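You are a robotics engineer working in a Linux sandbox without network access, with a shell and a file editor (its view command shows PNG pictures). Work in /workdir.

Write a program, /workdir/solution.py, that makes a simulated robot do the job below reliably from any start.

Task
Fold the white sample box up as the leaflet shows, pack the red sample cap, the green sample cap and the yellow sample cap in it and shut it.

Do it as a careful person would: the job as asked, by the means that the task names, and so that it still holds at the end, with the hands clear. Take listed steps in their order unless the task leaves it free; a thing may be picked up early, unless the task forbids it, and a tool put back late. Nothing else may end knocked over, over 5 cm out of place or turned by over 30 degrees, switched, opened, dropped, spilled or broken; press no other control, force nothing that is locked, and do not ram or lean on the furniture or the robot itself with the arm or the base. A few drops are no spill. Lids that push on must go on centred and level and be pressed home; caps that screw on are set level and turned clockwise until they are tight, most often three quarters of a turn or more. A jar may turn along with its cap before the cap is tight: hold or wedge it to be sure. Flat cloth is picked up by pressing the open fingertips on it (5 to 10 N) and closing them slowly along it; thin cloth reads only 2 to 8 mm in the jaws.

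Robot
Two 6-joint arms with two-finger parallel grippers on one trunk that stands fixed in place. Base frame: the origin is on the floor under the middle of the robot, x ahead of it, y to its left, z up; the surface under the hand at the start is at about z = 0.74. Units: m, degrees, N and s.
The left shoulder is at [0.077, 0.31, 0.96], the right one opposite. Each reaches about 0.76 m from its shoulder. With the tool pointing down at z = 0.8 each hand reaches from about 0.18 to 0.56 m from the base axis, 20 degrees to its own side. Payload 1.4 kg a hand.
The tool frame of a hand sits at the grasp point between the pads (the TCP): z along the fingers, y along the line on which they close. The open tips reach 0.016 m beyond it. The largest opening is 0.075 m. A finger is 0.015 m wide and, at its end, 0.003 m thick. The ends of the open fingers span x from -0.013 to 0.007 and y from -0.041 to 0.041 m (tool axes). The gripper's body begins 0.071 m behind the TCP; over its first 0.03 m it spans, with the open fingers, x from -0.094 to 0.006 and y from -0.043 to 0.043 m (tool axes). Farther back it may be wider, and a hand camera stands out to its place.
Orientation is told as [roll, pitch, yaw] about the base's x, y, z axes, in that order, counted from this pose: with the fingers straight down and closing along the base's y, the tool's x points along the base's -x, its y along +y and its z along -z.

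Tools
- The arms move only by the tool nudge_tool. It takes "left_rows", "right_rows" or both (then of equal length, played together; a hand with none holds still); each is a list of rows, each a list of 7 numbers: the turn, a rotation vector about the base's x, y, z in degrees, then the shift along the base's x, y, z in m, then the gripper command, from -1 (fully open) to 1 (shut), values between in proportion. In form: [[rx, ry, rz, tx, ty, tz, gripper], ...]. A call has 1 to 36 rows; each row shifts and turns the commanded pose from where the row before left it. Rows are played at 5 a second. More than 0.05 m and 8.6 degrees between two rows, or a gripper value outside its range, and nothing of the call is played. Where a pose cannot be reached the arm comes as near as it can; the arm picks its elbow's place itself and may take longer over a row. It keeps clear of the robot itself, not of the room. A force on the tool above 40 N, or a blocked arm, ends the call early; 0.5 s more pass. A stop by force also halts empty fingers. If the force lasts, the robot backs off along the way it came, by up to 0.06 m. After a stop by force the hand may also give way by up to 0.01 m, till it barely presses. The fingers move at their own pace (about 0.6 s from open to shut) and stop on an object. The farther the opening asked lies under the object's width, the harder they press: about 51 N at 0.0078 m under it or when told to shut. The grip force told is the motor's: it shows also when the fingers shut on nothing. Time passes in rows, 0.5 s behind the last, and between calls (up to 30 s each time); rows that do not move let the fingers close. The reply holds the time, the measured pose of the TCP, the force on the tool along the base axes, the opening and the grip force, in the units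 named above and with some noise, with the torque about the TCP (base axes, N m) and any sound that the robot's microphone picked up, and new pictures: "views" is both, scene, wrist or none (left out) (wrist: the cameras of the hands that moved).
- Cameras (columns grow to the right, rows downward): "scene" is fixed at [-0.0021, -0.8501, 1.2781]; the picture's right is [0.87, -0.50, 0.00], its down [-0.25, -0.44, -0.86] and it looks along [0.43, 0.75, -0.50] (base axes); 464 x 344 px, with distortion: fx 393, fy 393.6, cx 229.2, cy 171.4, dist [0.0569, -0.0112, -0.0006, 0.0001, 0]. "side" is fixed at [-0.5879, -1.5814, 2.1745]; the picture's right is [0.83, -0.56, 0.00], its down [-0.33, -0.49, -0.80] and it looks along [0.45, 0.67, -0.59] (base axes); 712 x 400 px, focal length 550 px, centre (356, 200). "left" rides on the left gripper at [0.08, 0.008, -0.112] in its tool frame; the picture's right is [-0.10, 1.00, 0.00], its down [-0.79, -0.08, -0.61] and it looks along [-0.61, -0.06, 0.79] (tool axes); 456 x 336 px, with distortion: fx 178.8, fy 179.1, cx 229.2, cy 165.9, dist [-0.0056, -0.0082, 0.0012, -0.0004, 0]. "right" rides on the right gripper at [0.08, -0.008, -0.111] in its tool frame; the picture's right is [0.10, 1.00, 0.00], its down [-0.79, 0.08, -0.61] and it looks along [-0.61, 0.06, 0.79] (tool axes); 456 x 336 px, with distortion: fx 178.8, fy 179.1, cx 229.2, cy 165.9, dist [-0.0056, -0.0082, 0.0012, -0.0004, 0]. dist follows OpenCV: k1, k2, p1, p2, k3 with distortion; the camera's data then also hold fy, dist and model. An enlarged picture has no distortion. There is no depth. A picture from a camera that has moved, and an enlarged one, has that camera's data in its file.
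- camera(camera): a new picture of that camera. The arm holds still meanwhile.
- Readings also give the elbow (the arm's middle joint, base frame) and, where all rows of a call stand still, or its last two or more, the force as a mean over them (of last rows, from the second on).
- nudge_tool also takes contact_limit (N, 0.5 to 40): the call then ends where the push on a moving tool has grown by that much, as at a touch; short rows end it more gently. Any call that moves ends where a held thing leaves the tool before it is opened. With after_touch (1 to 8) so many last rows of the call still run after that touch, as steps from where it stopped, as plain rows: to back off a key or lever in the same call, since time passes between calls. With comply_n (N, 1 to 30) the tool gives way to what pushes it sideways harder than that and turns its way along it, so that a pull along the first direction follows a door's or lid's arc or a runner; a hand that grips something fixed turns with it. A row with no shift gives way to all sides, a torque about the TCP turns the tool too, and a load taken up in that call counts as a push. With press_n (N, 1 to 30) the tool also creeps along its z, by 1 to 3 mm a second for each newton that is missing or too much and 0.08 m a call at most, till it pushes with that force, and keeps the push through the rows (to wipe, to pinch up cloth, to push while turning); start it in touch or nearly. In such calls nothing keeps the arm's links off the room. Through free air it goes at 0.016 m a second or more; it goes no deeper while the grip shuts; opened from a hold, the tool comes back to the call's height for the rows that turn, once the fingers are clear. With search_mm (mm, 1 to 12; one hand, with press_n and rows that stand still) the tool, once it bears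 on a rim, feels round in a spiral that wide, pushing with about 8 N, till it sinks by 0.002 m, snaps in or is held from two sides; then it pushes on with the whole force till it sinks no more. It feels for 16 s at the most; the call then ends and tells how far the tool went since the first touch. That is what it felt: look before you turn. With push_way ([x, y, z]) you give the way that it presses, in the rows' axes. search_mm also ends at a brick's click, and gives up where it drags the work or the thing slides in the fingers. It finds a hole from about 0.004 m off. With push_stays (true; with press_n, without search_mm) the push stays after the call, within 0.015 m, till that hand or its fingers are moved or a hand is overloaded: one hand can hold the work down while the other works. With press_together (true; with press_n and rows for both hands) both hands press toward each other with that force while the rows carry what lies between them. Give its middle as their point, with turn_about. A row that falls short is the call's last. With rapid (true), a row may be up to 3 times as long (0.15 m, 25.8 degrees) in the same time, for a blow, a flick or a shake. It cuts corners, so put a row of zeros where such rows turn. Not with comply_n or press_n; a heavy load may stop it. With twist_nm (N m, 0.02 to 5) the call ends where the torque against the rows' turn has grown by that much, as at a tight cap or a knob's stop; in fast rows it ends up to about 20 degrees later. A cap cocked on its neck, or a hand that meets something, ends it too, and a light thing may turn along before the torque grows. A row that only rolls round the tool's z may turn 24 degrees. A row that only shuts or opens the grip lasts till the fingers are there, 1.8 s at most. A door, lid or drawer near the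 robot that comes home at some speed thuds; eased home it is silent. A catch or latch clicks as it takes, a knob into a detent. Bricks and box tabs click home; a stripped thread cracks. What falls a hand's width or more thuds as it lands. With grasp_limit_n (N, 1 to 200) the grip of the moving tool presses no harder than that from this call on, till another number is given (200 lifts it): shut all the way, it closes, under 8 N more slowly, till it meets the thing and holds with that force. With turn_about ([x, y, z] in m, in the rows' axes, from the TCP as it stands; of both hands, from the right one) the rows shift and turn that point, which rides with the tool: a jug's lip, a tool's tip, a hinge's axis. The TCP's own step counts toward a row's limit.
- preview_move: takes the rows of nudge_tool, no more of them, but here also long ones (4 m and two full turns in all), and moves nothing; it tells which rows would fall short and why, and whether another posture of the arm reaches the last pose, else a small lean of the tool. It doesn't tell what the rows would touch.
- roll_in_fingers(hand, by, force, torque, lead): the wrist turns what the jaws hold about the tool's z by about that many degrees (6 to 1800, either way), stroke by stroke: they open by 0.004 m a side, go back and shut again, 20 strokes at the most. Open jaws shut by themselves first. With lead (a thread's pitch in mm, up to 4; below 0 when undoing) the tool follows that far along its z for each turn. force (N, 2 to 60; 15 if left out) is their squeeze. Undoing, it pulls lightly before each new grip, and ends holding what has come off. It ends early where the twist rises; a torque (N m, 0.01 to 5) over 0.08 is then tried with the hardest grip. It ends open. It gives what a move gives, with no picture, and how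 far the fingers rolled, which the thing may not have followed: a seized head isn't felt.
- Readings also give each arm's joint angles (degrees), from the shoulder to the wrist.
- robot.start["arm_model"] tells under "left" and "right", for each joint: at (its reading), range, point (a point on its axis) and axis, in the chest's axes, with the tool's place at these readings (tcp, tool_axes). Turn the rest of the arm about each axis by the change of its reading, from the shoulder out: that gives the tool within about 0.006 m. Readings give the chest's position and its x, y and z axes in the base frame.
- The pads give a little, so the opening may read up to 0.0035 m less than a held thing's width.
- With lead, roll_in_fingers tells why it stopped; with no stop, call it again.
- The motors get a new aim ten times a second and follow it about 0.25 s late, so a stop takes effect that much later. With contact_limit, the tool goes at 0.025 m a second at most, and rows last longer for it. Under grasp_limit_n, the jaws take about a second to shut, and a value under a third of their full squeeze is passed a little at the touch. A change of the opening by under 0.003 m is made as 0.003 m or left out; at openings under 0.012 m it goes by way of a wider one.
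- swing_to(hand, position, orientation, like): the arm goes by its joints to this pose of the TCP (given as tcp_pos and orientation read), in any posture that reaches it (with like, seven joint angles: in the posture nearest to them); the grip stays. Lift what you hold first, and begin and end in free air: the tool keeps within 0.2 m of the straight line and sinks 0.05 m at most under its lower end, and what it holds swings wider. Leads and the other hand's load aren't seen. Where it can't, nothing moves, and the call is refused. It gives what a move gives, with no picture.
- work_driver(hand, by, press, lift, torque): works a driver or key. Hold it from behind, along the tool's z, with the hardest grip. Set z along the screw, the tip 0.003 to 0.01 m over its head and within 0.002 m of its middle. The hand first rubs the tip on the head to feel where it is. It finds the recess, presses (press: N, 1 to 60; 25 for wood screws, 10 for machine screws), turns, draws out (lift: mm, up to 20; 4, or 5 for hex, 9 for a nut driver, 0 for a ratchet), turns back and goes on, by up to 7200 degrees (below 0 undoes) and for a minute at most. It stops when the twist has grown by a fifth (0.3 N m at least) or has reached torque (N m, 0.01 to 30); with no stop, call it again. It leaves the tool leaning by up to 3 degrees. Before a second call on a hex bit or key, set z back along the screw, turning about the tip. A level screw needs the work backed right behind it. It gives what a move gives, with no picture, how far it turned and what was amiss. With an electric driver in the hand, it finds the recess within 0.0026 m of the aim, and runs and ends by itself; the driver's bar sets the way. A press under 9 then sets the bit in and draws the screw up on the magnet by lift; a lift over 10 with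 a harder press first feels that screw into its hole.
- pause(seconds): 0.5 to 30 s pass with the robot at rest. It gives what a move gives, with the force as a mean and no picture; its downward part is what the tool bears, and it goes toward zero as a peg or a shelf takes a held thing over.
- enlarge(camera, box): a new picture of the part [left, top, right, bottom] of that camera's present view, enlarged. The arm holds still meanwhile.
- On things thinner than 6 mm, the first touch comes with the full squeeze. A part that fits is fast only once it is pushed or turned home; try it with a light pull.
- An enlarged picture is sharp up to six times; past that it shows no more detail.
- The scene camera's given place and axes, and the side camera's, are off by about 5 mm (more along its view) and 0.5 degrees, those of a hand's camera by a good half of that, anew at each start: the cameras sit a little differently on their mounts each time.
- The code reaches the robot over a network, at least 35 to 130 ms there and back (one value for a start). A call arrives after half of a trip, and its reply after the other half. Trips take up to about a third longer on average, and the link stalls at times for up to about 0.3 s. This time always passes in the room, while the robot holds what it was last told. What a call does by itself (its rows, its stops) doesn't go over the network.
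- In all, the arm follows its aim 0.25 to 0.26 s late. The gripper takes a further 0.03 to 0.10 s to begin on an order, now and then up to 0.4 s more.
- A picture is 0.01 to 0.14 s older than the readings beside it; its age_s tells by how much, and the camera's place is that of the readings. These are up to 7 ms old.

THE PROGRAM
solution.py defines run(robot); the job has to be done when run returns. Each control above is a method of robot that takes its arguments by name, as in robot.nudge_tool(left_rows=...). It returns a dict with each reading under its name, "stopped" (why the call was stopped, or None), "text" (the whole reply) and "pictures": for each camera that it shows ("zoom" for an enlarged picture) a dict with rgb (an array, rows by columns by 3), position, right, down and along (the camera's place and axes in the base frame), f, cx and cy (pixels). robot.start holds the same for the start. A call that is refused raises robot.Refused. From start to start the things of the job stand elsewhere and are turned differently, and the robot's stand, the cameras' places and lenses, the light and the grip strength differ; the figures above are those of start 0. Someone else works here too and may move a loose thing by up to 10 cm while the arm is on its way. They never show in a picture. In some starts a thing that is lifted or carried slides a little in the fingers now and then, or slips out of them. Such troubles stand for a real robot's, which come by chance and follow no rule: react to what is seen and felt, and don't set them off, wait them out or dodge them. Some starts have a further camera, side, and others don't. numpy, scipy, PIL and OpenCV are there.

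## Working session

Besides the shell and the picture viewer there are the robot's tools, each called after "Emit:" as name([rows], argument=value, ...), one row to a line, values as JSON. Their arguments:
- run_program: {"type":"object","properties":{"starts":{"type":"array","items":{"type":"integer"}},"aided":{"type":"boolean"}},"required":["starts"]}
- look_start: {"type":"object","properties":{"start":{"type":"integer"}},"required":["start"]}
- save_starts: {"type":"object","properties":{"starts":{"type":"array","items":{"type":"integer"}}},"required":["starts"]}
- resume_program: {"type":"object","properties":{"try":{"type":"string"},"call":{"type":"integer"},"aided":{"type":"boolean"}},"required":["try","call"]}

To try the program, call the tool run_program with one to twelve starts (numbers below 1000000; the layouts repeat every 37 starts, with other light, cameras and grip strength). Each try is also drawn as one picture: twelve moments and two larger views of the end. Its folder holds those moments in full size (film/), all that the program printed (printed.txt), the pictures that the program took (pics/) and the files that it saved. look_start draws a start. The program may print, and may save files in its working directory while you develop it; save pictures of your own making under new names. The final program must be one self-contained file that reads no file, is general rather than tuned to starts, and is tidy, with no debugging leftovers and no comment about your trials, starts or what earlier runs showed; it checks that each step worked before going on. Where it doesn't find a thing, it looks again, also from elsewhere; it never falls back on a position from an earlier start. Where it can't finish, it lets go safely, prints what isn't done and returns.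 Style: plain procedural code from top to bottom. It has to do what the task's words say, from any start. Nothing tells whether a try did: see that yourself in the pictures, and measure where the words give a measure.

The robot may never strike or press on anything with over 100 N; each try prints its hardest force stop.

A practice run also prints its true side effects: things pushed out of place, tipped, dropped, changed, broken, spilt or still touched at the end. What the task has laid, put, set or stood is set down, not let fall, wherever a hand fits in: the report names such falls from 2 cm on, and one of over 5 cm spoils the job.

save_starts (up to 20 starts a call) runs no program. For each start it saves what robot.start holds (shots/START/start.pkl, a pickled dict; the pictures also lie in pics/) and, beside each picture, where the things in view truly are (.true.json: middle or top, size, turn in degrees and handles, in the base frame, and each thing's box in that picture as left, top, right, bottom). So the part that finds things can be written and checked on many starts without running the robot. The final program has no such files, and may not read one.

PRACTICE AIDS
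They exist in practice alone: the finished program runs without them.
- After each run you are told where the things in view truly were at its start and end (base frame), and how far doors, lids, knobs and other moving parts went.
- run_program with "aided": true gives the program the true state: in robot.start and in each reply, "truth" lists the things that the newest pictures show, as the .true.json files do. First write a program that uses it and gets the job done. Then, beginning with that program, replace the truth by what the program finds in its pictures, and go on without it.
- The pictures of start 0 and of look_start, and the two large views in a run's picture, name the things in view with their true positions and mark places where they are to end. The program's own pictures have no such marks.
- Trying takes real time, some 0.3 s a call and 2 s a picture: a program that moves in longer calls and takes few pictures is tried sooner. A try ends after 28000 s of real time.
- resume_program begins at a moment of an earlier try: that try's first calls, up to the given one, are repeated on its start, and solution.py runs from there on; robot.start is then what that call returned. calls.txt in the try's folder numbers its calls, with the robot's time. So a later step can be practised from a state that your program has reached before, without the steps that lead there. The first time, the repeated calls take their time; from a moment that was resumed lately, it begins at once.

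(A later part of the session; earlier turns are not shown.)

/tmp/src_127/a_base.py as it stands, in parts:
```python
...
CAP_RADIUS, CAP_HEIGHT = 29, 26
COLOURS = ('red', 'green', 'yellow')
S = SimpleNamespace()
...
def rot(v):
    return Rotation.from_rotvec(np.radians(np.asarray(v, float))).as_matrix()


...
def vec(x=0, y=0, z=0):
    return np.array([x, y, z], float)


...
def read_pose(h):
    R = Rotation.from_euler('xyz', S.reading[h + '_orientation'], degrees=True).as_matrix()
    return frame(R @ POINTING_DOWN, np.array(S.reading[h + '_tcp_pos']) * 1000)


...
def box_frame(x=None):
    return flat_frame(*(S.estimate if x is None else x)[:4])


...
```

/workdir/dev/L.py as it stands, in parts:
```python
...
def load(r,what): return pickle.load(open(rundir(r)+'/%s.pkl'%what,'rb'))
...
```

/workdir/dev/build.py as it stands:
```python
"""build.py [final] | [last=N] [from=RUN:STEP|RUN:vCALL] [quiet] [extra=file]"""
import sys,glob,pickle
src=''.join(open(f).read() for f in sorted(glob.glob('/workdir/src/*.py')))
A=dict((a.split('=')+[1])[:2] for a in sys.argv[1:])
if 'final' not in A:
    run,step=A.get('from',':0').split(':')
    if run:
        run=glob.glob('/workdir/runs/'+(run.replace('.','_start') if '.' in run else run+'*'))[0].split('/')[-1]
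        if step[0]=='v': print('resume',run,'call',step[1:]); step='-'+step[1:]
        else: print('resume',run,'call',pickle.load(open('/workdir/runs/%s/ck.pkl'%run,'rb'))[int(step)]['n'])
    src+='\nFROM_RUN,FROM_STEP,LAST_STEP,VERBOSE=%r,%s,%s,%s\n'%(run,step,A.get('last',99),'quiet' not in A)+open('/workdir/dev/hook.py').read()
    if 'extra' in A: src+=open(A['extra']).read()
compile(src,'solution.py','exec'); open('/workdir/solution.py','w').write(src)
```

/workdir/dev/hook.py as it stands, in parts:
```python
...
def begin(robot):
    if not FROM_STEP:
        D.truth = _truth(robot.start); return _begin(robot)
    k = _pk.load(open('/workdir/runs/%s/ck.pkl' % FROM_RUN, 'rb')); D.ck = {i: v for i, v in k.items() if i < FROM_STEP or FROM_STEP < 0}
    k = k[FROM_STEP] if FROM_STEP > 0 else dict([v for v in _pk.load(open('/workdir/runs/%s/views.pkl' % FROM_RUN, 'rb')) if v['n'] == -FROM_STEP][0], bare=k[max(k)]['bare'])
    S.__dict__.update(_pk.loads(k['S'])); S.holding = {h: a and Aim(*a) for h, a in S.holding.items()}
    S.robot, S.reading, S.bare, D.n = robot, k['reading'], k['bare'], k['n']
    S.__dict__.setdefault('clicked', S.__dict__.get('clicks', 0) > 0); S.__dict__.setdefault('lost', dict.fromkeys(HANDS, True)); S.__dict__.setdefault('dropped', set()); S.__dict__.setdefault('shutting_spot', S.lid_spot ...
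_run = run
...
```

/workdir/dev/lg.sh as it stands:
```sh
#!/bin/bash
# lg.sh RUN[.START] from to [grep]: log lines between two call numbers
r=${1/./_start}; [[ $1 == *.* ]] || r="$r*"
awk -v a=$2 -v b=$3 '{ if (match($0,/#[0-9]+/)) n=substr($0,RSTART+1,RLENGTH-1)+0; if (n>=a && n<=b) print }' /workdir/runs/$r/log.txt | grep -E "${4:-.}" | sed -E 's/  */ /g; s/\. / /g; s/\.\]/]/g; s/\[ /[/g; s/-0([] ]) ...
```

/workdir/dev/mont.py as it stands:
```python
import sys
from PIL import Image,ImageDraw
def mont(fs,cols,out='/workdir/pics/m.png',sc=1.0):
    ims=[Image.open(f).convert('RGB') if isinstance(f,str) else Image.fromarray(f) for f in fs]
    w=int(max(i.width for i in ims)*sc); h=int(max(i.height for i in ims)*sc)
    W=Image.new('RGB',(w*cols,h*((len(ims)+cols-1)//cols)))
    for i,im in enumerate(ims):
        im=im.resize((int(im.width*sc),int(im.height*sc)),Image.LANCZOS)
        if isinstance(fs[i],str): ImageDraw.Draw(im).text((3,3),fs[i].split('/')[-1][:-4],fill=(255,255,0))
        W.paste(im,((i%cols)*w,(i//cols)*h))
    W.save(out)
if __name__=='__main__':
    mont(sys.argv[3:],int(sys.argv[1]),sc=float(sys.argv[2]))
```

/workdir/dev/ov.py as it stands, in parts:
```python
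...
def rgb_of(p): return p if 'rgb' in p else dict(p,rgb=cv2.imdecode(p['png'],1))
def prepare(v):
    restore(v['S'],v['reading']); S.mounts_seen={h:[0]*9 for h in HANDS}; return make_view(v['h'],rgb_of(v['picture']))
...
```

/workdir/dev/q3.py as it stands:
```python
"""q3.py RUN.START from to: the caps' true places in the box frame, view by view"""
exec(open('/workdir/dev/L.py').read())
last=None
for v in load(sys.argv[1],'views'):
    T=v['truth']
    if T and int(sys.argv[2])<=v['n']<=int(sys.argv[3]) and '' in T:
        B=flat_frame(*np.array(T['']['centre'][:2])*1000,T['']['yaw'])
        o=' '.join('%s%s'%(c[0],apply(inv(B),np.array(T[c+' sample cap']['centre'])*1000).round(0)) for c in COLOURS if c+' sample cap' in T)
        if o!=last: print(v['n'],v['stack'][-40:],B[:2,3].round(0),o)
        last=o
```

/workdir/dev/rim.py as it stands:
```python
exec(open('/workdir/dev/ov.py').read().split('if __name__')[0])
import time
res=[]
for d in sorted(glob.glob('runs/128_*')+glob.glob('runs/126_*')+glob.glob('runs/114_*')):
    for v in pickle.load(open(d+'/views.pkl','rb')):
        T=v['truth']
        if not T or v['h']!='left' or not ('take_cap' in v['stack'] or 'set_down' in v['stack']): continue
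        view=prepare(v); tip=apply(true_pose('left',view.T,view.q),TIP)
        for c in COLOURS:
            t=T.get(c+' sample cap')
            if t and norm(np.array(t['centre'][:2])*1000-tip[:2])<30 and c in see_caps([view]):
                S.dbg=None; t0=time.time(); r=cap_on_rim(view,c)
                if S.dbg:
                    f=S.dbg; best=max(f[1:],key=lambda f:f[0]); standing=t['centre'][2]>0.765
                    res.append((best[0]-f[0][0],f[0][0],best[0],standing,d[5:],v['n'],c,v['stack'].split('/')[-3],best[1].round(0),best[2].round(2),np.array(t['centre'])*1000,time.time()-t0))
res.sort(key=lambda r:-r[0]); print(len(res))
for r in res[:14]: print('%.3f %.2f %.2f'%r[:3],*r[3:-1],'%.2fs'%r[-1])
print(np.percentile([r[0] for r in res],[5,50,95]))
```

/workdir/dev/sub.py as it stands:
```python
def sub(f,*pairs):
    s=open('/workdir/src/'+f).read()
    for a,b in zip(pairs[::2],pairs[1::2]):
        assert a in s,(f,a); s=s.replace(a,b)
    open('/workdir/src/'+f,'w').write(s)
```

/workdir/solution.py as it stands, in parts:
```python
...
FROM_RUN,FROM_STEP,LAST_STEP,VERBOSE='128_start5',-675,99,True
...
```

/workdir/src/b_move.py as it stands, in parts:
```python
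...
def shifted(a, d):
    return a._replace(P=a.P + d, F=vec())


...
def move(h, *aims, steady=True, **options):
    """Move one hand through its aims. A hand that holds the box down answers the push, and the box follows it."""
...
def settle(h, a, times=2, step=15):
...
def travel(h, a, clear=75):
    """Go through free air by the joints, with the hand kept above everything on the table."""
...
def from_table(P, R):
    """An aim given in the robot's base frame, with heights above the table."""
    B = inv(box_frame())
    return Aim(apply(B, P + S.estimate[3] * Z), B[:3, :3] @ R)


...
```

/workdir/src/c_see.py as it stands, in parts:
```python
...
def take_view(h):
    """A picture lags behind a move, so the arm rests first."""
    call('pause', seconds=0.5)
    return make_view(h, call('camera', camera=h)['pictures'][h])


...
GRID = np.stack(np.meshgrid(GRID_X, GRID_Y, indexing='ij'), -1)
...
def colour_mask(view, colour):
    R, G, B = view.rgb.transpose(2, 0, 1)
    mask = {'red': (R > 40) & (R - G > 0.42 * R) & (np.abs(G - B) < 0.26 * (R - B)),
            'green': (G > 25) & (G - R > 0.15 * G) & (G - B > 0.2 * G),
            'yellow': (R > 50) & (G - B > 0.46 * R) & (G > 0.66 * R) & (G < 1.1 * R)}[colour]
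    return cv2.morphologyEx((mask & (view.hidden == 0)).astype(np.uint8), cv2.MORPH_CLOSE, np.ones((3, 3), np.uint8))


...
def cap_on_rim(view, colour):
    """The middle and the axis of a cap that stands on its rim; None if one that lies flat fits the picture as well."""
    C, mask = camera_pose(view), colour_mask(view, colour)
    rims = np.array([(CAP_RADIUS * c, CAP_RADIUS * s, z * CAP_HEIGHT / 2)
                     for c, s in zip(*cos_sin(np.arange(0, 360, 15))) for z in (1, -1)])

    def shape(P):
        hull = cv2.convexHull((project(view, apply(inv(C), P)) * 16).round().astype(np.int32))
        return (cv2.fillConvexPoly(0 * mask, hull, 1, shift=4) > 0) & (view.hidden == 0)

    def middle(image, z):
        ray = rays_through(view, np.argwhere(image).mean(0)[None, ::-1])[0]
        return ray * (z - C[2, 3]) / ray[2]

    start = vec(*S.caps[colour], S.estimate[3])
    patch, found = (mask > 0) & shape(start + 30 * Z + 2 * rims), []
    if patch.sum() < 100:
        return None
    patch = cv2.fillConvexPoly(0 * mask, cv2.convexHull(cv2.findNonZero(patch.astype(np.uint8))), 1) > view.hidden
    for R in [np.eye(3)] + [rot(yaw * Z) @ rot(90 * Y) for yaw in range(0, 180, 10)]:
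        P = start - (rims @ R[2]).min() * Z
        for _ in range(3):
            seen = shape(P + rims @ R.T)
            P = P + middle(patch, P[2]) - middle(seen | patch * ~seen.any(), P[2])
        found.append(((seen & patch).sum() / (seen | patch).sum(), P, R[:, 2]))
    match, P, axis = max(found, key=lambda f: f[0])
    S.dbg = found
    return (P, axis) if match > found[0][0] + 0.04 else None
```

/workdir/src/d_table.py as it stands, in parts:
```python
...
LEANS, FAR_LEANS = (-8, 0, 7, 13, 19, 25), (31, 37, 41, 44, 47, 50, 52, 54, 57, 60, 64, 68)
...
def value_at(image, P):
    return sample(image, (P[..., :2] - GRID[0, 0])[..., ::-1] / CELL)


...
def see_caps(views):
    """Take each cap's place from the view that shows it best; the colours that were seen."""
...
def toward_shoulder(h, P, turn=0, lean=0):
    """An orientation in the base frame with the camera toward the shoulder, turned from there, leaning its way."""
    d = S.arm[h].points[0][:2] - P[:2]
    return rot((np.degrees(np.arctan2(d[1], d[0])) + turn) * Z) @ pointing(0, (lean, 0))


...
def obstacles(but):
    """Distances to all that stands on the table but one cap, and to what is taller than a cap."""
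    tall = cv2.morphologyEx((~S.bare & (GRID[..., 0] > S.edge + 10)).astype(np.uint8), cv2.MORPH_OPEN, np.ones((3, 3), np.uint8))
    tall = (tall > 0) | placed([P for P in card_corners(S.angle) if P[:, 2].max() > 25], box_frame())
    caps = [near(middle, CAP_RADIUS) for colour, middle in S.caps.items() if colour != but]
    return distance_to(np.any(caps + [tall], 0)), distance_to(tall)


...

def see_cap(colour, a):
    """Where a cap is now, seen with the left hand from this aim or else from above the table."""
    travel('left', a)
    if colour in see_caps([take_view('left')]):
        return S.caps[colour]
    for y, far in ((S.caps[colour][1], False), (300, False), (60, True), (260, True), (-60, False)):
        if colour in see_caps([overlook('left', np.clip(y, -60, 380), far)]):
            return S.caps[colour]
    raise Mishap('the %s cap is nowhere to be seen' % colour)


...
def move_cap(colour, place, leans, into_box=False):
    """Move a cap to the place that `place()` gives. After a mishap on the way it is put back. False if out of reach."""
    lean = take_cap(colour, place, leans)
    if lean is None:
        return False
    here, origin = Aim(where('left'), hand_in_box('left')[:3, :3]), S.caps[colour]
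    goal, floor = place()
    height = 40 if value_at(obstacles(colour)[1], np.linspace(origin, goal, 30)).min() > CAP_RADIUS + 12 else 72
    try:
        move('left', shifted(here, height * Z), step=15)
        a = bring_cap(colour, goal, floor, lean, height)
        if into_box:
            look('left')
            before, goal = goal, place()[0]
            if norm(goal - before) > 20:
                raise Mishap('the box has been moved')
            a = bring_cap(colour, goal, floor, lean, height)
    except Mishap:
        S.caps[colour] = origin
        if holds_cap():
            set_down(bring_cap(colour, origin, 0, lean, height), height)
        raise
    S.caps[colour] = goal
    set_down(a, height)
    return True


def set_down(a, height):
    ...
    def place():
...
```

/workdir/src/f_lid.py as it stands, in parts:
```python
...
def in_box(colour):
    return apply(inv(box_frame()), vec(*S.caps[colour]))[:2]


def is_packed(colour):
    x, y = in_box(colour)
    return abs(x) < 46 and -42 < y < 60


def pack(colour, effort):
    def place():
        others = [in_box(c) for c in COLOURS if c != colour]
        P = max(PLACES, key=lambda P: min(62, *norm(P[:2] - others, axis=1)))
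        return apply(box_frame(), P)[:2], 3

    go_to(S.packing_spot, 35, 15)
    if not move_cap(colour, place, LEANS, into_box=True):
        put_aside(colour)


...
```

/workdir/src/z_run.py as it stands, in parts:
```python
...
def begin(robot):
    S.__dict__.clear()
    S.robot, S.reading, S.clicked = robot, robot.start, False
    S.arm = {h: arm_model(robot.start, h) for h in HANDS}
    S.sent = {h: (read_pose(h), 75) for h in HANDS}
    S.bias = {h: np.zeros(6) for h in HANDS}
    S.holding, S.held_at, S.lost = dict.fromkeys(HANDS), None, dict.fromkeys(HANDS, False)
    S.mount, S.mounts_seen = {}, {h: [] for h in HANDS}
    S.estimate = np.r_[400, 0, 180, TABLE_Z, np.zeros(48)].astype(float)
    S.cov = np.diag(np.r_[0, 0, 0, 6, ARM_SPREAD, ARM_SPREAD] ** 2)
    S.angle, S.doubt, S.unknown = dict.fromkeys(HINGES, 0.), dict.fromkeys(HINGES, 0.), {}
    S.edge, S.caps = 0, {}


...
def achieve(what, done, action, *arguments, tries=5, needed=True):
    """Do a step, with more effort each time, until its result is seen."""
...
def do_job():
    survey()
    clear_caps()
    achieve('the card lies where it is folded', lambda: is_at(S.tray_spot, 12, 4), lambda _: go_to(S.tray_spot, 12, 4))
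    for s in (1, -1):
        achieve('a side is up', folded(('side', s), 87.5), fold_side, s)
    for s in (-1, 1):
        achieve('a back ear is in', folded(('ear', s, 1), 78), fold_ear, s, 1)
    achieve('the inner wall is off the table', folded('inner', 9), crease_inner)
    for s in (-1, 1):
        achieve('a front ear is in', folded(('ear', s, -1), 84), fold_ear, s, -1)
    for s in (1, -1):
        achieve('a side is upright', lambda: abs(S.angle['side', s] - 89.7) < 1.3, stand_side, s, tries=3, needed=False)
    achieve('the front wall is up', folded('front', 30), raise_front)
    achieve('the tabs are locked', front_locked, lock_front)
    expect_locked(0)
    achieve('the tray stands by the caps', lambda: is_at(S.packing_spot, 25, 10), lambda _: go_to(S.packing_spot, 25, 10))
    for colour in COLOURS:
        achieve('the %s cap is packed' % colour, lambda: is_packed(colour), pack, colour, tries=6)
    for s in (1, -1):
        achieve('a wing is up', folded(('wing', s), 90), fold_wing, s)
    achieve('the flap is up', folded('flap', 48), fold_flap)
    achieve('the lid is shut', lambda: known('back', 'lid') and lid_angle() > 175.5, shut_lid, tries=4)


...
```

```bash
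cd /workdir; cat > dev/e.py <<'E'
s=open('/workdir/src/c_see.py').read()
a=s.index('    start = vec(*S.caps[colour], S.estimate[3])\n    patch')
s=s[:a]+'''    def fit(points):
        P = vec(*S.caps[colour], S.estimate[3] + points[:, 2].max())
        for _ in range(3):
            seen = shape(P + points)
            P = P + middle(patch, P[2]) - middle(seen if seen.any() else patch, P[2])
        return (seen & patch).sum() / (seen | patch).sum(), P

    patch = cv2.findNonZero(mask * shape(vec(*S.caps[colour], S.estimate[3] + 30) + 2 * rims))
    if patch is None or len(patch) < 100:
        return None
    patch = cv2.fillConvexPoly(0 * mask, cv2.convexHull(patch), 1) > view.hidden
    lying = max(fit(np.maximum(rims, (-np.inf, -np.inf, z)))[0] for z in (-13, 0, 13))
    turns = [rot(yaw * Z) @ rot(90 * Y) for yaw in range(0, 180, 10)]
    match, P, axis = max(((*fit(rims @ R.T), R[:, 2]) for R in turns), key=lambda found: found[0])
    S.dbg = [(lying,), (match, P, axis)]
    return (P, axis) if match > lying + 0.03 else None
'''
open('/workdir/src/c_see.py','w').write(s)
E
python3 dev/e.py;  python3 dev/rim.py
```

```text
313
0.108 0.73 0.84 True 128_start34 597 green take_cap [427. 110. 770.] [0. 1. 0.] [426. 110. 769.] 0.06s
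0.102 0.69 0.80 False 126_start34 672 red move_cap [255. 127. 771.] [-0.64  0.77  0.  ] [255. 110. 753.] 0.06s
0.101 0.61 0.72 False 114_start23 62 yellow set_down [521. 229. 774.] [-0.5   0.87  0.  ] [546. 207. 753.] 0.06s
0.086 0.73 0.81 True 128_start34 616 green set_down [435.   7. 770.] [0.64 0.77 0.  ] [436.  12. 772.] 0.06s
0.080 0.62 0.70 False 114_start20 38 yellow take_cap [531.  36. 768.] [-0.98  0.17  0.  ] [554.  35. 753.] 0.06s
0.078 0.78 0.86 False 128_start2 42 yellow move_cap [377. 135. 771.] [-0.5   0.87  0.  ] [381. 129. 753.] 0.06s
0.078 0.71 0.79 False 126_start28 57 yellow move_cap [416. 106. 768.] [0. 1. 0.] [419. 108. 753.] 0.06s
0.073 0.74 0.82 False 126_start28 94 yellow move_cap [417. 100. 769.] [-0.34  0.94  0.  ] [421. 100. 753.] 0.06s
0.065 0.75 0.81 False 126_start28 108 yellow set_down [429.  89. 769.] [-0.34  0.94  0.  ] [434.  90. 753.] 0.06s
0.059 0.76 0.82 True 128_start34 601 green move_cap [427. 110. 770.] [0. 1. 0.] [426. 110. 769.] 0.06s
0.046 0.68 0.72 False 126_start28 90 yellow take_cap [421.  97. 769.] [-0.17  0.98  0.  ] [421. 100. 753.] 0.06s
0.036 0.82 0.85 False 128_start23 54 yellow set_down [538. 195. 769.] [-0.17  0.98  0.  ] [555. 214. 753.] 0.06s
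0.026 0.72 0.75 False 126_start28 131 yellow move_cap [429.  84. 769.] [-0.5   0.87  0.  ] [434.  90. 753.] 0.06s
0.016 0.69 0.71 False 128_start2 38 yellow take_cap [384. 131. 771.] [-0.64  0.77  0.  ] [381. 129. 753.] 0.06s
[-0.20935218 -0.12856644 -0.0470094 ]
```

```bash
cd /workdir; cat > dev/q4.py <<'E'
exec(open('/workdir/dev/ov.py').read().split('if __name__')[0])
I=[]
for r,n,c in (('126.34',672,'red'),('114.23',62,'yellow'),('114.20',38,'yellow'),('128.2',42,'yellow'),('126.28',57,'yellow'),('128.34',601,'green')):
    v=[v for v in load(r,'views') if v['n']==n][0]; view=prepare(v); im=rgb_of(v['picture'])['rgb'].copy()
    cv2.drawContours(im,cv2.findContours(colour_mask(view,c),cv2.RETR_LIST,cv2.CHAIN_APPROX_NONE)[0],-1,(0,255,255),1)
    cv2.drawContours(im,cv2.findContours(view.hidden.astype(np.uint8),cv2.RETR_LIST,cv2.CHAIN_APPROX_NONE)[0],-1,(255,0,255),1)
    I.append(cv2.resize(im[80:230,120:340,::-1],None,fx=2,fy=2))
cv2.imwrite('pics/m.png',np.vstack([np.hstack(I[:3]),np.hstack(I[3:])]))
E
python3 dev/q4.py
```

```text
(no output)
```

View /workdir/pics/m.png

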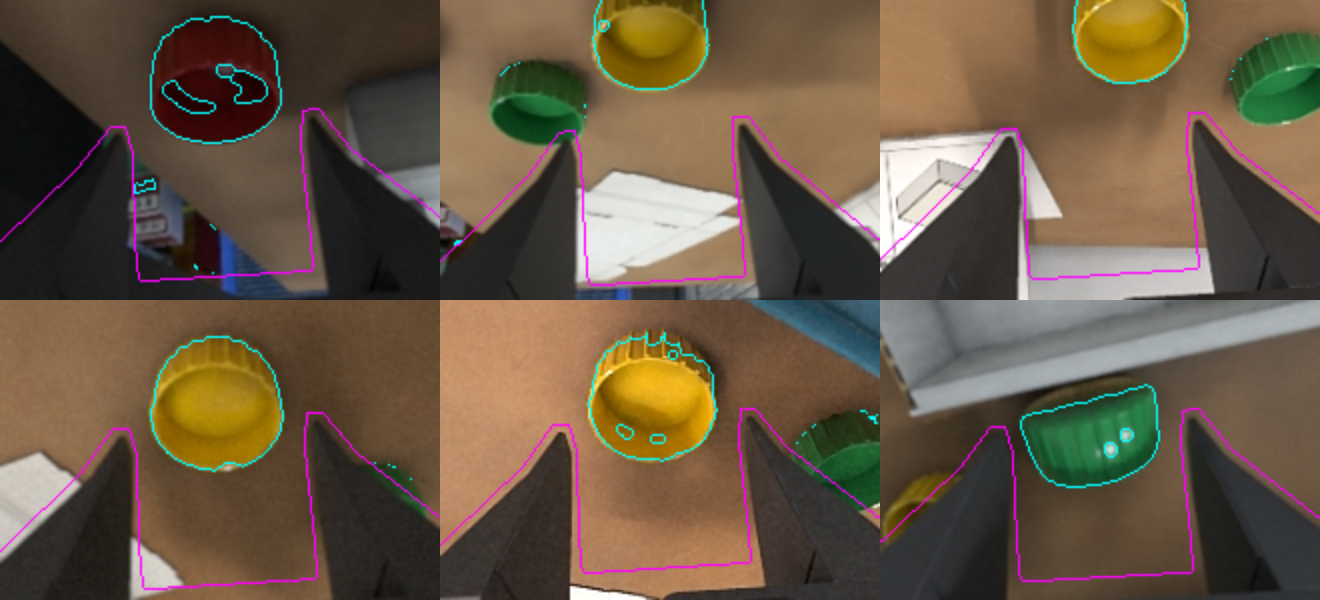

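```bash
cd /workdir; cat > dev/e.py <<'E'
exec(open('/workdir/dev/sub.py').read())
sub('c_see.py','''    patch = cv2.findNonZero(mask * shape(vec(*S.caps[colour], S.estimate[3] + 30) + 2 * rims))
    if patch is None or len(patch) < 100:
        return None
    patch = cv2.fillConvexPoly(0 * mask, cv2.convexHull(patch), 1) > view.hidden
    lying = max(fit(np.maximum(rims, (-np.inf, -np.inf, z)))[0] for z in (-13, 0, 13))
''','''    nearby = mask * shape(vec(*S.caps[colour], S.estimate[3] + 30) + 2 * rims)
    if nearby.sum() < 100:
        return None
    contour = max(cv2.findContours(nearby, cv2.RETR_EXTERNAL, cv2.CHAIN_APPROX_NONE)[0], key=cv2.contourArea)
    patch = cv2.drawContours(0 * mask, [contour], 0, 1, cv2.FILLED) > 0
    lying = fit(rims)[0]
''')
E
python3 dev/e.py;  python3 dev/rim.py | cut -c1-120 | head -9
```

```text
313
0.155 0.66 0.82 True 128_start34 597 green take_cap [427. 110. 770.] [0. 1. 0.] [426. 110. 769.] 0.05s
0.124 0.65 0.77 True 128_start34 616 green set_down [435.   7. 770.] [0.64 0.77 0.  ] [436.  12. 772.] 0.05s
0.108 0.69 0.80 True 128_start34 601 green move_cap [427. 110. 770.] [0. 1. 0.] [426. 110. 769.] 0.05s
0.001 0.80 0.80 False 114_start25 465 yellow set_down [383.  13. 772.] [-0.5   0.87  0.  ] [381.  13. 756.] 0.05s
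-0.003 0.79 0.79 False 126_start29 428 yellow set_down [364.  10. 772.] [-0.5   0.87  0.  ] [372.  -1. 756.] 0.05s
-0.003 0.78 0.78 False 128_start34 638 yellow set_down [360.  12. 770.] [-0.5   0.87  0.  ] [362.  10. 756.] 0.05s
-0.003 0.79 0.79 False 126_start35 531 yellow set_down [366.  10. 772.] [-0.34  0.94  0.  ] [371.  13. 756.] 0.05s
-0.004 0.79 0.79 False 128_start20 499 yellow set_down [346.  10. 773.] [-0.5   0.87  0.  ] [361.  11. 756.] 0.05s
```

```bash
cd /workdir; cat > dev/e.py <<'E'
exec(open('/workdir/dev/sub.py').read())
sub('c_see.py','''    S.dbg = [(lying,), (match, P, axis)]
    return (P, axis) if match > lying + 0.03 else None
''','''    return (P, axis) if match > fit(rims)[0] + 0.04 else None
''')
sub('c_see.py','''    lying = fit(rims)[0]
''','')
sub('d_table.py','''def see_cap(colour, a):
    """Where a cap is now, seen with the left hand from this aim or else from above the table."""
    travel('left', a)
    if colour in see_caps([take_view('left')]):
        return S.caps[colour]
''','''def topple(colour, middle, axis):
    """Lay a cap that stands on its rim flat, by drawing its top along its axis to the side with more room."""
    room = np.minimum(obstacles(colour)[0], GRID[..., 0] - S.edge)
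    way = max((axis, -axis), key=lambda way: value_at(room, middle + 42 * way))
    a = from_table(vec(*middle[:2], middle[2] - S.estimate[3] + CAP_RADIUS), hand_in_base('left'))
    travel('left', shifted(a, 25 * Z))
    settle('left', shifted(a, 12 * Z))
    a = shifted(a, -4 * Z)
    move('left', a, step=4, wait=1)
    a = shifted(a, 45 * way @ box_frame()[:3, :3])
    move('left', a, step=5, wait=1)
    move('left', shifted(a, 40 * Z))
    S.caps[colour] = (middle + 42 * way)[:2]


def see_cap(colour, a):
    """Where a cap lies now, seen with the left hand from this aim or else from above the table."""
    travel('left', a)
    view = take_view('left')
    if colour in see_caps([view]):
        standing = cap_on_rim(view, colour)
        if not standing:
            S.unchecked.discard(colour)
            return S.caps[colour]
        topple(colour, *standing)
'''.replace("hand_in_base('left')","read_pose('left')[:3, :3]"))
sub('d_table.py','''    goal, floor = place()
    height =''','''    S.unchecked.add(colour)
    goal, floor = place()
    height =''')
sub('d_table.py','''    set_down(a, height)
    return True
''','''    set_down(a, height)
    S.unchecked.discard(colour)
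    return True
''')
sub('f_lid.py','''def is_packed(colour):
    x, y = in_box(colour)
    return abs(x) < 46 and -42 < y < 60
''','''def clears_lid(colour):
    """Whether a cap is in the box, and off the places where the wings and the flap come down."""
    x, y = in_box(colour)
    return abs(x) < 46 and -42 < y < 60


def is_packed(colour):
    return clears_lid(colour) and colour not in S.unchecked
''')
sub('f_lid.py','''    if not move_cap(colour, place, LEANS, into_box=True):
''','''    if clears_lid(colour):
        see_cap(colour, from_table(vec(*S.caps[colour], 85), toward_shoulder('left', S.caps[colour], 0, 10))._replace(w=75))
    elif not move_cap(colour, place, LEANS, into_box=True):
''')
sub('z_run.py','S.edge, S.caps = 0, {}','S.edge, S.caps, S.unchecked = 0, {}, set()')
sub('z_run.py','pack, colour, tries=6','pack, colour, tries=8')
s=open('/workdir/dev/hook.py').read()
s=s.replace("setdefault('dropped', set())","setdefault('unchecked', set())")
open('/workdir/dev/hook.py','w').write(s)
E
python3 dev/e.py; cat > dev/x17.py <<'E'
def do_job():
    S.caps['green'] = vec(436, 105)[:2] if FROM_STEP == -594 else vec(438, 9)[:2]; S.unchecked.add('green')
    for colour in COLOURS[1:]:
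        achieve('the %s cap is packed' % colour, lambda: is_packed(colour), pack, colour, tries=8)
E
python3 dev/build.py from=128.34:v594 extra=dev/x17.py
```

```text
resume 128_start34 call 594
```

Emit:
resume_program(try="128_start34", call=594, aided=true)

```text
start 34: the program ran to its end; ended at 997 s after 60 calls; force stops 2, the hardest at 40 N; side effects: none; picture: runs/132_start34/film.png
truly, at the start (base frame, m): white sample box middle [0.333, -0.141, 0.741], turned 148.0 degrees; red sample cap middle [0.284, 0.113, 0.753], turned -127.0 degrees; white sample box inside top [0.332, -0.143, 0.743], turned 148.0 degrees; green sample cap middle [0.428, 0.134, 0.753], turned -1.0 degrees; yellow sample cap middle [0.525, 0.158, 0.753], turned -4.0 degrees; white sample box left side middle [0.429, -0.2, 0.741], turned to -0.0 degrees (shut 90.0, open 0.0); white sample box back wall middle [0.272, -0.241, 0.741], turned to -0.0 degrees (shut 90.0, open 0.0); white sample box left back ear middle [0.368, -0.299, 0.741], turned to 0.0 degrees (shut 90.0, open 0.0); white sample box right side middle [0.238, -0.083, 0.741], turned to 0.0 degrees (shut 90.0, open 0.0); white sample box front wall middle [0.395, -0.041, 0.741], turned to -0.0 degrees (shut 90.0, open 0.0); white sample box left front ear middle [0.49, -0.1, 0.741], turned to -0.0 degrees (shut 90.0, open 0.0); white sample box right back ear middle [0.177, -0.182, 0.741], turned to 0.0 degrees (shut 90.0, open 0.0); white sample box wall top middle [0.41, -0.017, 0.741], turned to -0.0 degrees (shut 90.0, open 0.0); white sample box right front ear middle [0.299, 0.017, 0.741], turned to -0.0 degrees (shut 90.0, open 0.0); white sample box lid middle [0.213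, -0.337, 0.741], turned to -0.0 degrees (shut 90.0, open 0.0); white sample box inner wall middle [0.425, 0.008, 0.741], turned to -0.0 degrees (shut 90.0, open 0.0)
truly, at the end (base frame, m): white sample box middle [0.398, -0.011, 0.741], turned -180.0 degrees; red sample cap middle [0.397, -0.053, 0.756], turned -174.0 degrees; white sample box inside top [0.398, -0.013, 0.743], turned -180.0 degrees; green sample cap middle [0.432, 0.009, 0.756], turned 85.0 degrees; yellow sample cap middle [0.362, 0.011, 0.756], turned -11.0 degrees; white sample box wall top middle [0.398, 0.077, 0.793], turned to 80.7 degrees (shut 90.0, open 0.0); white sample box right side middle [0.312, -0.011, 0.767], turned to 90.2 degrees (shut 90.0, open 0.0); white sample box right front ear middle [0.341, 0.077, 0.767], turned to 89.6 degrees (shut 90.0, open 0.0); white sample box inner wall middle [0.398, 0.074, 0.768], turned to 98.4 degrees (shut 90.0, open 0.0); white sample box front wall middle [0.398, 0.081, 0.767], turned to 89.5 degrees (shut 90.0, open 0.0); white sample box right back ear middle [0.34, -0.097, 0.767], turned to 93.6 degrees (shut 90.0, open 0.0); white sample box left front ear middle [0.455, 0.077, 0.767], turned to 89.6 degrees (shut 90.0, open 0.0); white sample box left side middle [0.485, -0.011, 0.767], turned to 90.2 degrees (shut 90.0, open 0.0); white sample box left back ear middle [0.456, -0.101, 0.767], turned to 85.6 degrees (shut 90.0, open 0.0); white sample box back wall middle [0.398, -0.128, 0.741], turned to 0.0 degrees (shut 90.0, open 0.0); white sample box lid flap middle [0.398, -0.348, 0.742], turned to 0.1 degrees (shut 90.0, open 0.0)
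truly, parts that move: white sample box left side turns from 90 (shut) to 0 (open) degrees: -0 at the start, -0 to 160.1 on the way, 90.2 at the end; white sample box back wall turns from 90 (shut) to 0 (open) degrees: -0 at the start, -1.9 to 3.7 on the way, 0 at the end; white sample box left back ear turns from 90 (shut) to 0 (open) degrees: 0 at the start, -75.1 to 159.3 on the way, 85.6 at the end; white sample box right side turns from 90 (shut) to 0 (open) degrees: 0 at the start, 0 to 160.8 on the way, 90.2 at the end; white sample box front wall turns from 90 (shut) to 0 (open) degrees: -0 at the start, -1.1 to 90.7 on the way, 89.5 at the end; white sample box left front ear turns from 90 (shut) to 0 (open) degrees: -0 at the start, -75.1 to 170.5 on the way, 89.6 at the end; white sample box right back ear turns from 90 (shut) to 0 (open) degrees: 0 at the start, -77.8 to 172 on the way, 93.6 at the end; white sample box wall top turns from 90 (shut) to 0 (open) degrees: -0 at the start, -0 to 97.2 on the way, 80.7 at the end
1@594 the green cap is packed x1: box 398,-13,180 (398,-11,180) rs=90 ls=90 rfe=90 rbe=95 lfe=90 lbe=86 fw=90 wt=82 iw=97
2@628 the yellow cap is packed x1: box 399,-12,180 (398,-11,180) rs=90 ls=90 rfe=90 rbe=95 lfe=90 lbe=86 fw=90 wt=82 iw=97
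The box is folded, packed and shut.
calls 654 clock 996.7
```

```bash
cd /workdir; dev/lg.sh 132.34 594 640 | grep -v -E "^ lag" | sed -E 's/ rs=.*iw=[0-9]+//' | head -30; python3 dev/q3.py 132.34 594 900;  python3 dev/build.py from=128.34:v616 extra=dev/x17.py
```

```text
 #595 move_cap/take_cap/see_cap/travel l [-37 -118 79] w75 F[0 1 1]
#597 CAPS green [426 108][426 110]
 #598 move_cap/take_cap/see_cap/topple/travel l [-28 -122 81] w0 F[-1 0 -1]
 #599 move_cap/take_cap/see_cap/topple/settle l [-30 -122 73] w0 F[1 0 1]
 #600 move_cap/take_cap/see_cap/topple/settle l [-28 -124 68] w0 F[1 0 0]
 #601 move_cap/take_cap/see_cap/topple l [-30 -123 57] w0 F[0 1 2]
 #602 move_cap/take_cap/see_cap/topple l [-27 -167 53] w0 F[0 0 0]
 #603 move_cap/take_cap/see_cap/topple l [-26 -167 90] w0 F[-1 0 0]
 #604 move_cap/take_cap/see_cap/overlook/travel l [130 -164 203] w75 F[0 0 1]
#606 CAPS red [397 -56][397 -53] green [427 134][428 138] yellow [524 154][525 158]
 #607 move_cap/take_cap/see_cap/travel l [-27 -147 82] w75 F[0 0 0]
#609 CAPS red [398 -54][397 -53] green [429 137][428 138] yellow [525 157][525 158]
 #610 move_cap/take_cap/settle l [-31 -149 44] w75 F[0 1 -1]
 #611 move_cap/take_cap/settle l [-30 -150 41] w75 F[-1 0 0]
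#613 CAPS green [429 137][428 138] yellow [525 158][525 158]
 #614 pack/move_cap/take_cap l [-30 -150 9] w75 F[1 0 1]
 #615 pack/move_cap/take_cap l [-29 -149 8] w57 F[0 0 0]
 #616 pack/move_cap l [-26 -149 74] w57 F[0 0 1]
 #617 move_cap/bring_cap/travel l [-36 -20 86] w57 F[0 0 0]
#619 SEE l move_cap/look/glance ok 109/0.82 box 398,-14,180 (398,-11,180)
#619 CAPS red [399 -56][397 -53] yellow [525 153][525 158]
 #620 move_cap/bring_cap/travel l [-35 -20 85] w57 F[1 -1 0]
 #621 move_cap/set_down/settle l [-36 -20 63] w57 F[-1 0 0]
 #622 move_cap/set_down/settle l [-36 -20 58] w57 F[0 0 0]
 #623 move_cap/set_down/settle l [-37 -19 21] w57 F[0 -1 0]
 #624 pack/move_cap/set_down l [-35 -21 11] w57 F[0 0 2]
 #625 pack/move_cap/set_down l [-35 -21 9] w70 F[1 0 0]
 #626 pack/move_cap/set_down l [-34 -22 81] w70 F[-1 0 0]
#628 SEE l move_cap/set_down/glance ok 116/0.89 box 398,-13,180 (398,-11,180)
#628 CAPS red [399 -55][397 -53] green [435 8][432 9] yellow [525 154][525 158]
597 pack/move_cap/take_cap/see_cap/take_view [398. -11.] r[ 1. 42. 16.] g[ -28. -121.   29.] y[-127. -169.   13.]
606 _cap/take_cap/see_cap/overlook/take_view [398. -11.] r[ 1. 42. 16.] g[ -30. -149.   13.] y[-127. -169.   13.]
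619 pack/move_cap/look/glance/take_view [398. -11.] r[ 1. 42. 16.] g[-37. -22.  90.] y[-127. -169.   13.]
628 pack/move_cap/set_down/glance/take_view [398. -11.] r[ 1. 42. 16.] g[-34. -20.  16.] y[-127. -169.   13.]
641 pack/move_cap/look/glance/take_view [398. -11.] r[ 1. 42. 16.] g[-34. -20.  16.] y[ 35. -20.  89.]
650 pack/move_cap/set_down/glance/take_view [398. -11.] r[ 1. 42. 16.] g[-34. -20.  16.] y[ 36. -22.  16.]
resume 128_start34 call 616
```

```bash
cd /workdir; python3 dev/build.py from=128.34:v616 extra=dev/x17.py
```

```text
resume 128_start34 call 616
```

Emit:
resume_program(try="128_start34", call=616, aided=true)

```text
start 34: the program ran to its end; ended at 1032 s after 60 calls; force stops 0; side effects: none; picture: runs/133_start34/film.png
truly, at the start (base frame, m): white sample box middle [0.333, -0.141, 0.741], turned 148.0 degrees; red sample cap middle [0.284, 0.113, 0.753], turned -127.0 degrees; white sample box inside top [0.332, -0.143, 0.743], turned 148.0 degrees; green sample cap middle [0.428, 0.134, 0.753], turned -1.0 degrees; yellow sample cap middle [0.525, 0.158, 0.753], turned -4.0 degrees; white sample box left side middle [0.429, -0.2, 0.741], turned to -0.0 degrees (shut 90.0, open 0.0); white sample box back wall middle [0.272, -0.241, 0.741], turned to -0.0 degrees (shut 90.0, open 0.0); white sample box left back ear middle [0.368, -0.299, 0.741], turned to 0.0 degrees (shut 90.0, open 0.0); white sample box right side middle [0.238, -0.083, 0.741], turned to 0.0 degrees (shut 90.0, open 0.0); white sample box front wall middle [0.395, -0.041, 0.741], turned to -0.0 degrees (shut 90.0, open 0.0); white sample box left front ear middle [0.49, -0.1, 0.741], turned to -0.0 degrees (shut 90.0, open 0.0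); white sample box right back ear middle [0.177, -0.182, 0.741], turned to 0.0 degrees (shut 90.0, open 0.0); white sample box wall top middle [0.41, -0.017, 0.741], turned to -0.0 degrees (shut 90.0, open 0.0); white sample box right front ear middle [0.299, 0.017, 0.741], turned to -0.0 degrees (shut 90.0, open 0.0); white sample box lid middle [0.213, -0.337, 0.741], turned to -0.0 degrees (shut 90.0, open 0.0); white sample box inner wall middle [0.425, 0.008, 0.741], turned to -0.0 degrees (shut 90.0, open 0.0)
truly, at the end (base frame, m): white sample box middle [0.413, 0.004, 0.741], turned 179.0 degrees; red sample cap middle [0.411, -0.043, 0.756], turned -174.0 degrees; white sample box inside top [0.413, 0.003, 0.743], turned 179.0 degrees; green sample cap middle [0.446, 0.024, 0.756], turned -169.0 degrees; yellow sample cap middle [0.376, 0.026, 0.756], turned -58.0 degrees; white sample box right side middle [0.327, 0.006, 0.767], turned to 90.2 degrees (shut 90.0, open 0.0); white sample box wall top middle [0.415, 0.093, 0.793], turned to 80.8 degrees (shut 90.0, open 0.0); white sample box inner wall middle [0.415, 0.089, 0.768], turned to 98.3 degrees (shut 90.0, open 0.0); white sample box front wall middle [0.415, 0.096, 0.767], turned to 89.5 degrees (shut 90.0, open 0.0); white sample box right back ear middle [0.353, -0.081, 0.767], turned to 93.5 degrees (shut 90.0, open 0.0); white sample box left side middle [0.5, 0.002, 0.767], turned to 88.7 degrees (shut 90.0, open 0.0); white sample box left back ear middle [0.47, -0.087, 0.768], turned to 85.5 degrees (shut 90.0, open 0.0); white sample box back wall middle [0.41, -0.113, 0.742], turned to 0.0 degrees (shut 90.0, open 0.0); white sample box lid flap middle [0.406, -0.332, 0.742], turned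 to 0.1 degrees (shut 90.0, open 0.0); white sample box right lid wing middle [0.306, -0.226, 0.742], turned to 0.0 degrees (shut 90.0, open 0.0); white sample box lid middle [0.408, -0.225, 0.742], turned to -0.0 degrees (shut 90.0, open 0.0)
truly, parts that move: white sample box left side turns from 90 (shut) to 0 (open) degrees: -0 at the start, -0 to 90.2 on the way, 88.7 at the end; white sample box back wall turns from 90 (shut) to 0 (open) degrees: -0 at the start, -0.1 to -0 on the way, 0 at the end; white sample box left back ear turns from 90 (shut) to 0 (open) degrees: 0 at the start, 0 to 85.6 on the way, 85.5 at the end; white sample box right side turns from 90 (shut) to 0 (open) degrees: 0 at the start, 0 to 90.2 on the way, 90.2 at the end; white sample box front wall turns from 90 (shut) to 0 (open) degrees: -0 at the start, -0 to 89.5 on the way, 89.5 at the end; white sample box left front ear turns from 90 (shut) to 0 (open) degrees: -0 at the start, -0 to 89.6 on the way, 89.6 at the end; white sample box right back ear turns from 90 (shut) to 0 (open) degrees: 0 at the start, 0 to 93.6 on the way, 93.5 at the end; white sample box wall top turns from 90 (shut) to 0 (open) degrees: -0 at the start, -0 to 80.8 on the way, 80.8 at the end
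1@616 the green cap is packed x2: box 413,2,178 (413,4,179) rs=90 ls=90 rfe=90 rbe=95 lfe=90 lbe=86 fw=90 wt=82 iw=97
2@650 the yellow cap is packed x1: box 413,3,179 (413,4,179) rs=90 ls=90 rfe=90 rbe=95 lfe=90 lbe=86 fw=90 wt=82 iw=97
The box is folded, packed and shut.
calls 676 clock 1032.4
```

```bash
cd /workdir; r=$(ls runs | tail -1); echo $r; dev/lg.sh ${r/_start/.} 616 640 | grep -v -E "^ lag" | sed -E 's/ rs=.*iw=[0-9]+//' | head -24; python3 dev/q3.py ${r/_start/.} 594 900
```

```text
133_start34
 #617 pack/see_cap/travel l [-37 -21 86] w75 F[1 0 0]
#619 CAPS red [399 -56][397 -53] green [442 2][434 11] yellow [525 155][525 158]
 #620 see_cap/topple/travel l [-37 -19 85] w0 F[0 0 0]
 #621 see_cap/topple/settle l [-37 -19 74] w0 F[0 0 -1]
 #622 see_cap/topple/settle l [-35 -21 69] w0 F[2 -2 0]
 #623 pack/see_cap/topple l [-36 -18 60] w0 F[0 0 4]
 #624 pack/see_cap/topple l [-69 -47 54] w0 F[1 0 0]
 #625 pack/see_cap/topple l [-68 -49 86] w0 F[1 -2 0]
 #626 see_cap/overlook/travel l [130 -45 204] w75 F[0 0 0]
#628 CAPS red [400 -59][397 -53] green [455 31][452 34]
 #629 move_cap/take_cap/see_cap/travel l [-52 -43 80] w75 F[1 0 0]
#631 CAPS red [399 -57][397 -53] green [456 31][452 34] yellow [525 155][525 158]
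 #632 move_cap/take_cap/settle l [-55 -42 44] w75 F[0 -1 1]
 #633 move_cap/take_cap/settle l [-55 -42 44] w75 F[1 0 2]
#635 CAPS red [399 -56][397 -53] green [455 31][452 34] yellow [525 156][525 158]
 #636 pack/move_cap/take_cap l [-57 -41 12] w75 F[1 0 1]
 #637 pack/move_cap/take_cap l [-54 -43 5] w56 F[-1 0 1]
 #638 pack/move_cap l [-51 -45 66] w56 F[1 -1 -1]
 #639 move_cap/bring_cap/travel l [-37 -19 85] w56 F[-1 0 1]
619 pack/see_cap/take_view [398. -11.] r[ 1. 42. 16.] g[-36. -22.  32.] y[-127. -169.   13.]
628 pack/see_cap/overlook/take_view [398. -11.] r[ 1. 42. 16.] g[-54. -45.  16.] y[-127. -169.   13.]
635 pack/move_cap/take_cap/take_view [399. -11.] r[ 2. 42. 16.] g[-53. -45.  16.] y[-126. -169.   13.]
641 pack/move_cap/look/glance/take_view [413.   4.] r[ 1. 47. 16.] g[-26.  -7.  96.] y[-109. -156.   13.]
650 pack/move_cap/set_down/glance/take_view [413.   4.] r[ 1. 47. 16.] g[-33. -21.  16.] y[-109. -156.   13.]
663 pack/move_cap/look/glance/take_view [413.   4.] r[ 1. 47. 16.] g[-33. -21.  16.] y[ 34. -21.  87.]
672 pack/move_cap/set_down/glance/take_view [413.   4.] r[ 1. 47. 16.] g[-33. -21.  16.] y[ 37. -21.  16.]
```

```bash
cd /workdir; ls; ls src dev; wc -l src/*; python3 dev/build.py final; wc -l solution.py; python3 -m pyflakes solution.py 2>&1 | head
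```

```text
dev
pics
runs
shots
solution.py
src
start0
dev:
L.py
am.py
base.py
body.pkl
build.py
chk.py
cm.py
dry.py
e.py
e1.py
e10.py
e11.py
e12.py
e13.py
e14.py
e15.py
e2.py
e3.py
e4.py
e5.py
e6.py
e7.py
e8.py
e9.py
fit11.pkl
fit2.pkl
fit7.pkl
fitkp.py
g1.py
g2.py
geo.py
hook.py
kin.py
lay.py
lg.sh
lib.py
mont.py
offs.py
ops.py
ov.py
pin.py
pin2.py
pn.py
pv.py
q.py
q1.py
q2.py
q3.py
q4.py
r1.py
r2.py
r3.py
r4.py
r5.py
r6.py
r7.py
r8.py
rim.py
rw.py
sides.py
sides2.py
sm.sh
sub.py
sv.py
t1.py
t2.py
t3.py
t4.py
t5.py
t6.py
t7.py
t8.py
tk.py
top.npy
v0.py
v1.py
v2.py
v3.py
v4.py
v5.py
v6.py
v7.py
v8.py
vis.py
x1.py
x10.py
x11.py
x12.py
x13.py
x14.py
x15.py
x16.py
x17.py
x2.py
x3.py
x4.py
x5.py
x6.py
x7.py
x8.py
x9.py

src:
a_base.py
b_move.py
c_see.py
d_table.py
e_fold.py
f_lid.py
z_run.py
  182 src/a_base.py
  280 src/b_move.py
  523 src/c_see.py
  387 src/d_table.py
  346 src/e_fold.py
  208 src/f_lid.py
   85 src/z_run.py
 2011 total
2011 solution.py
python3.13: No module named pyflakes
```

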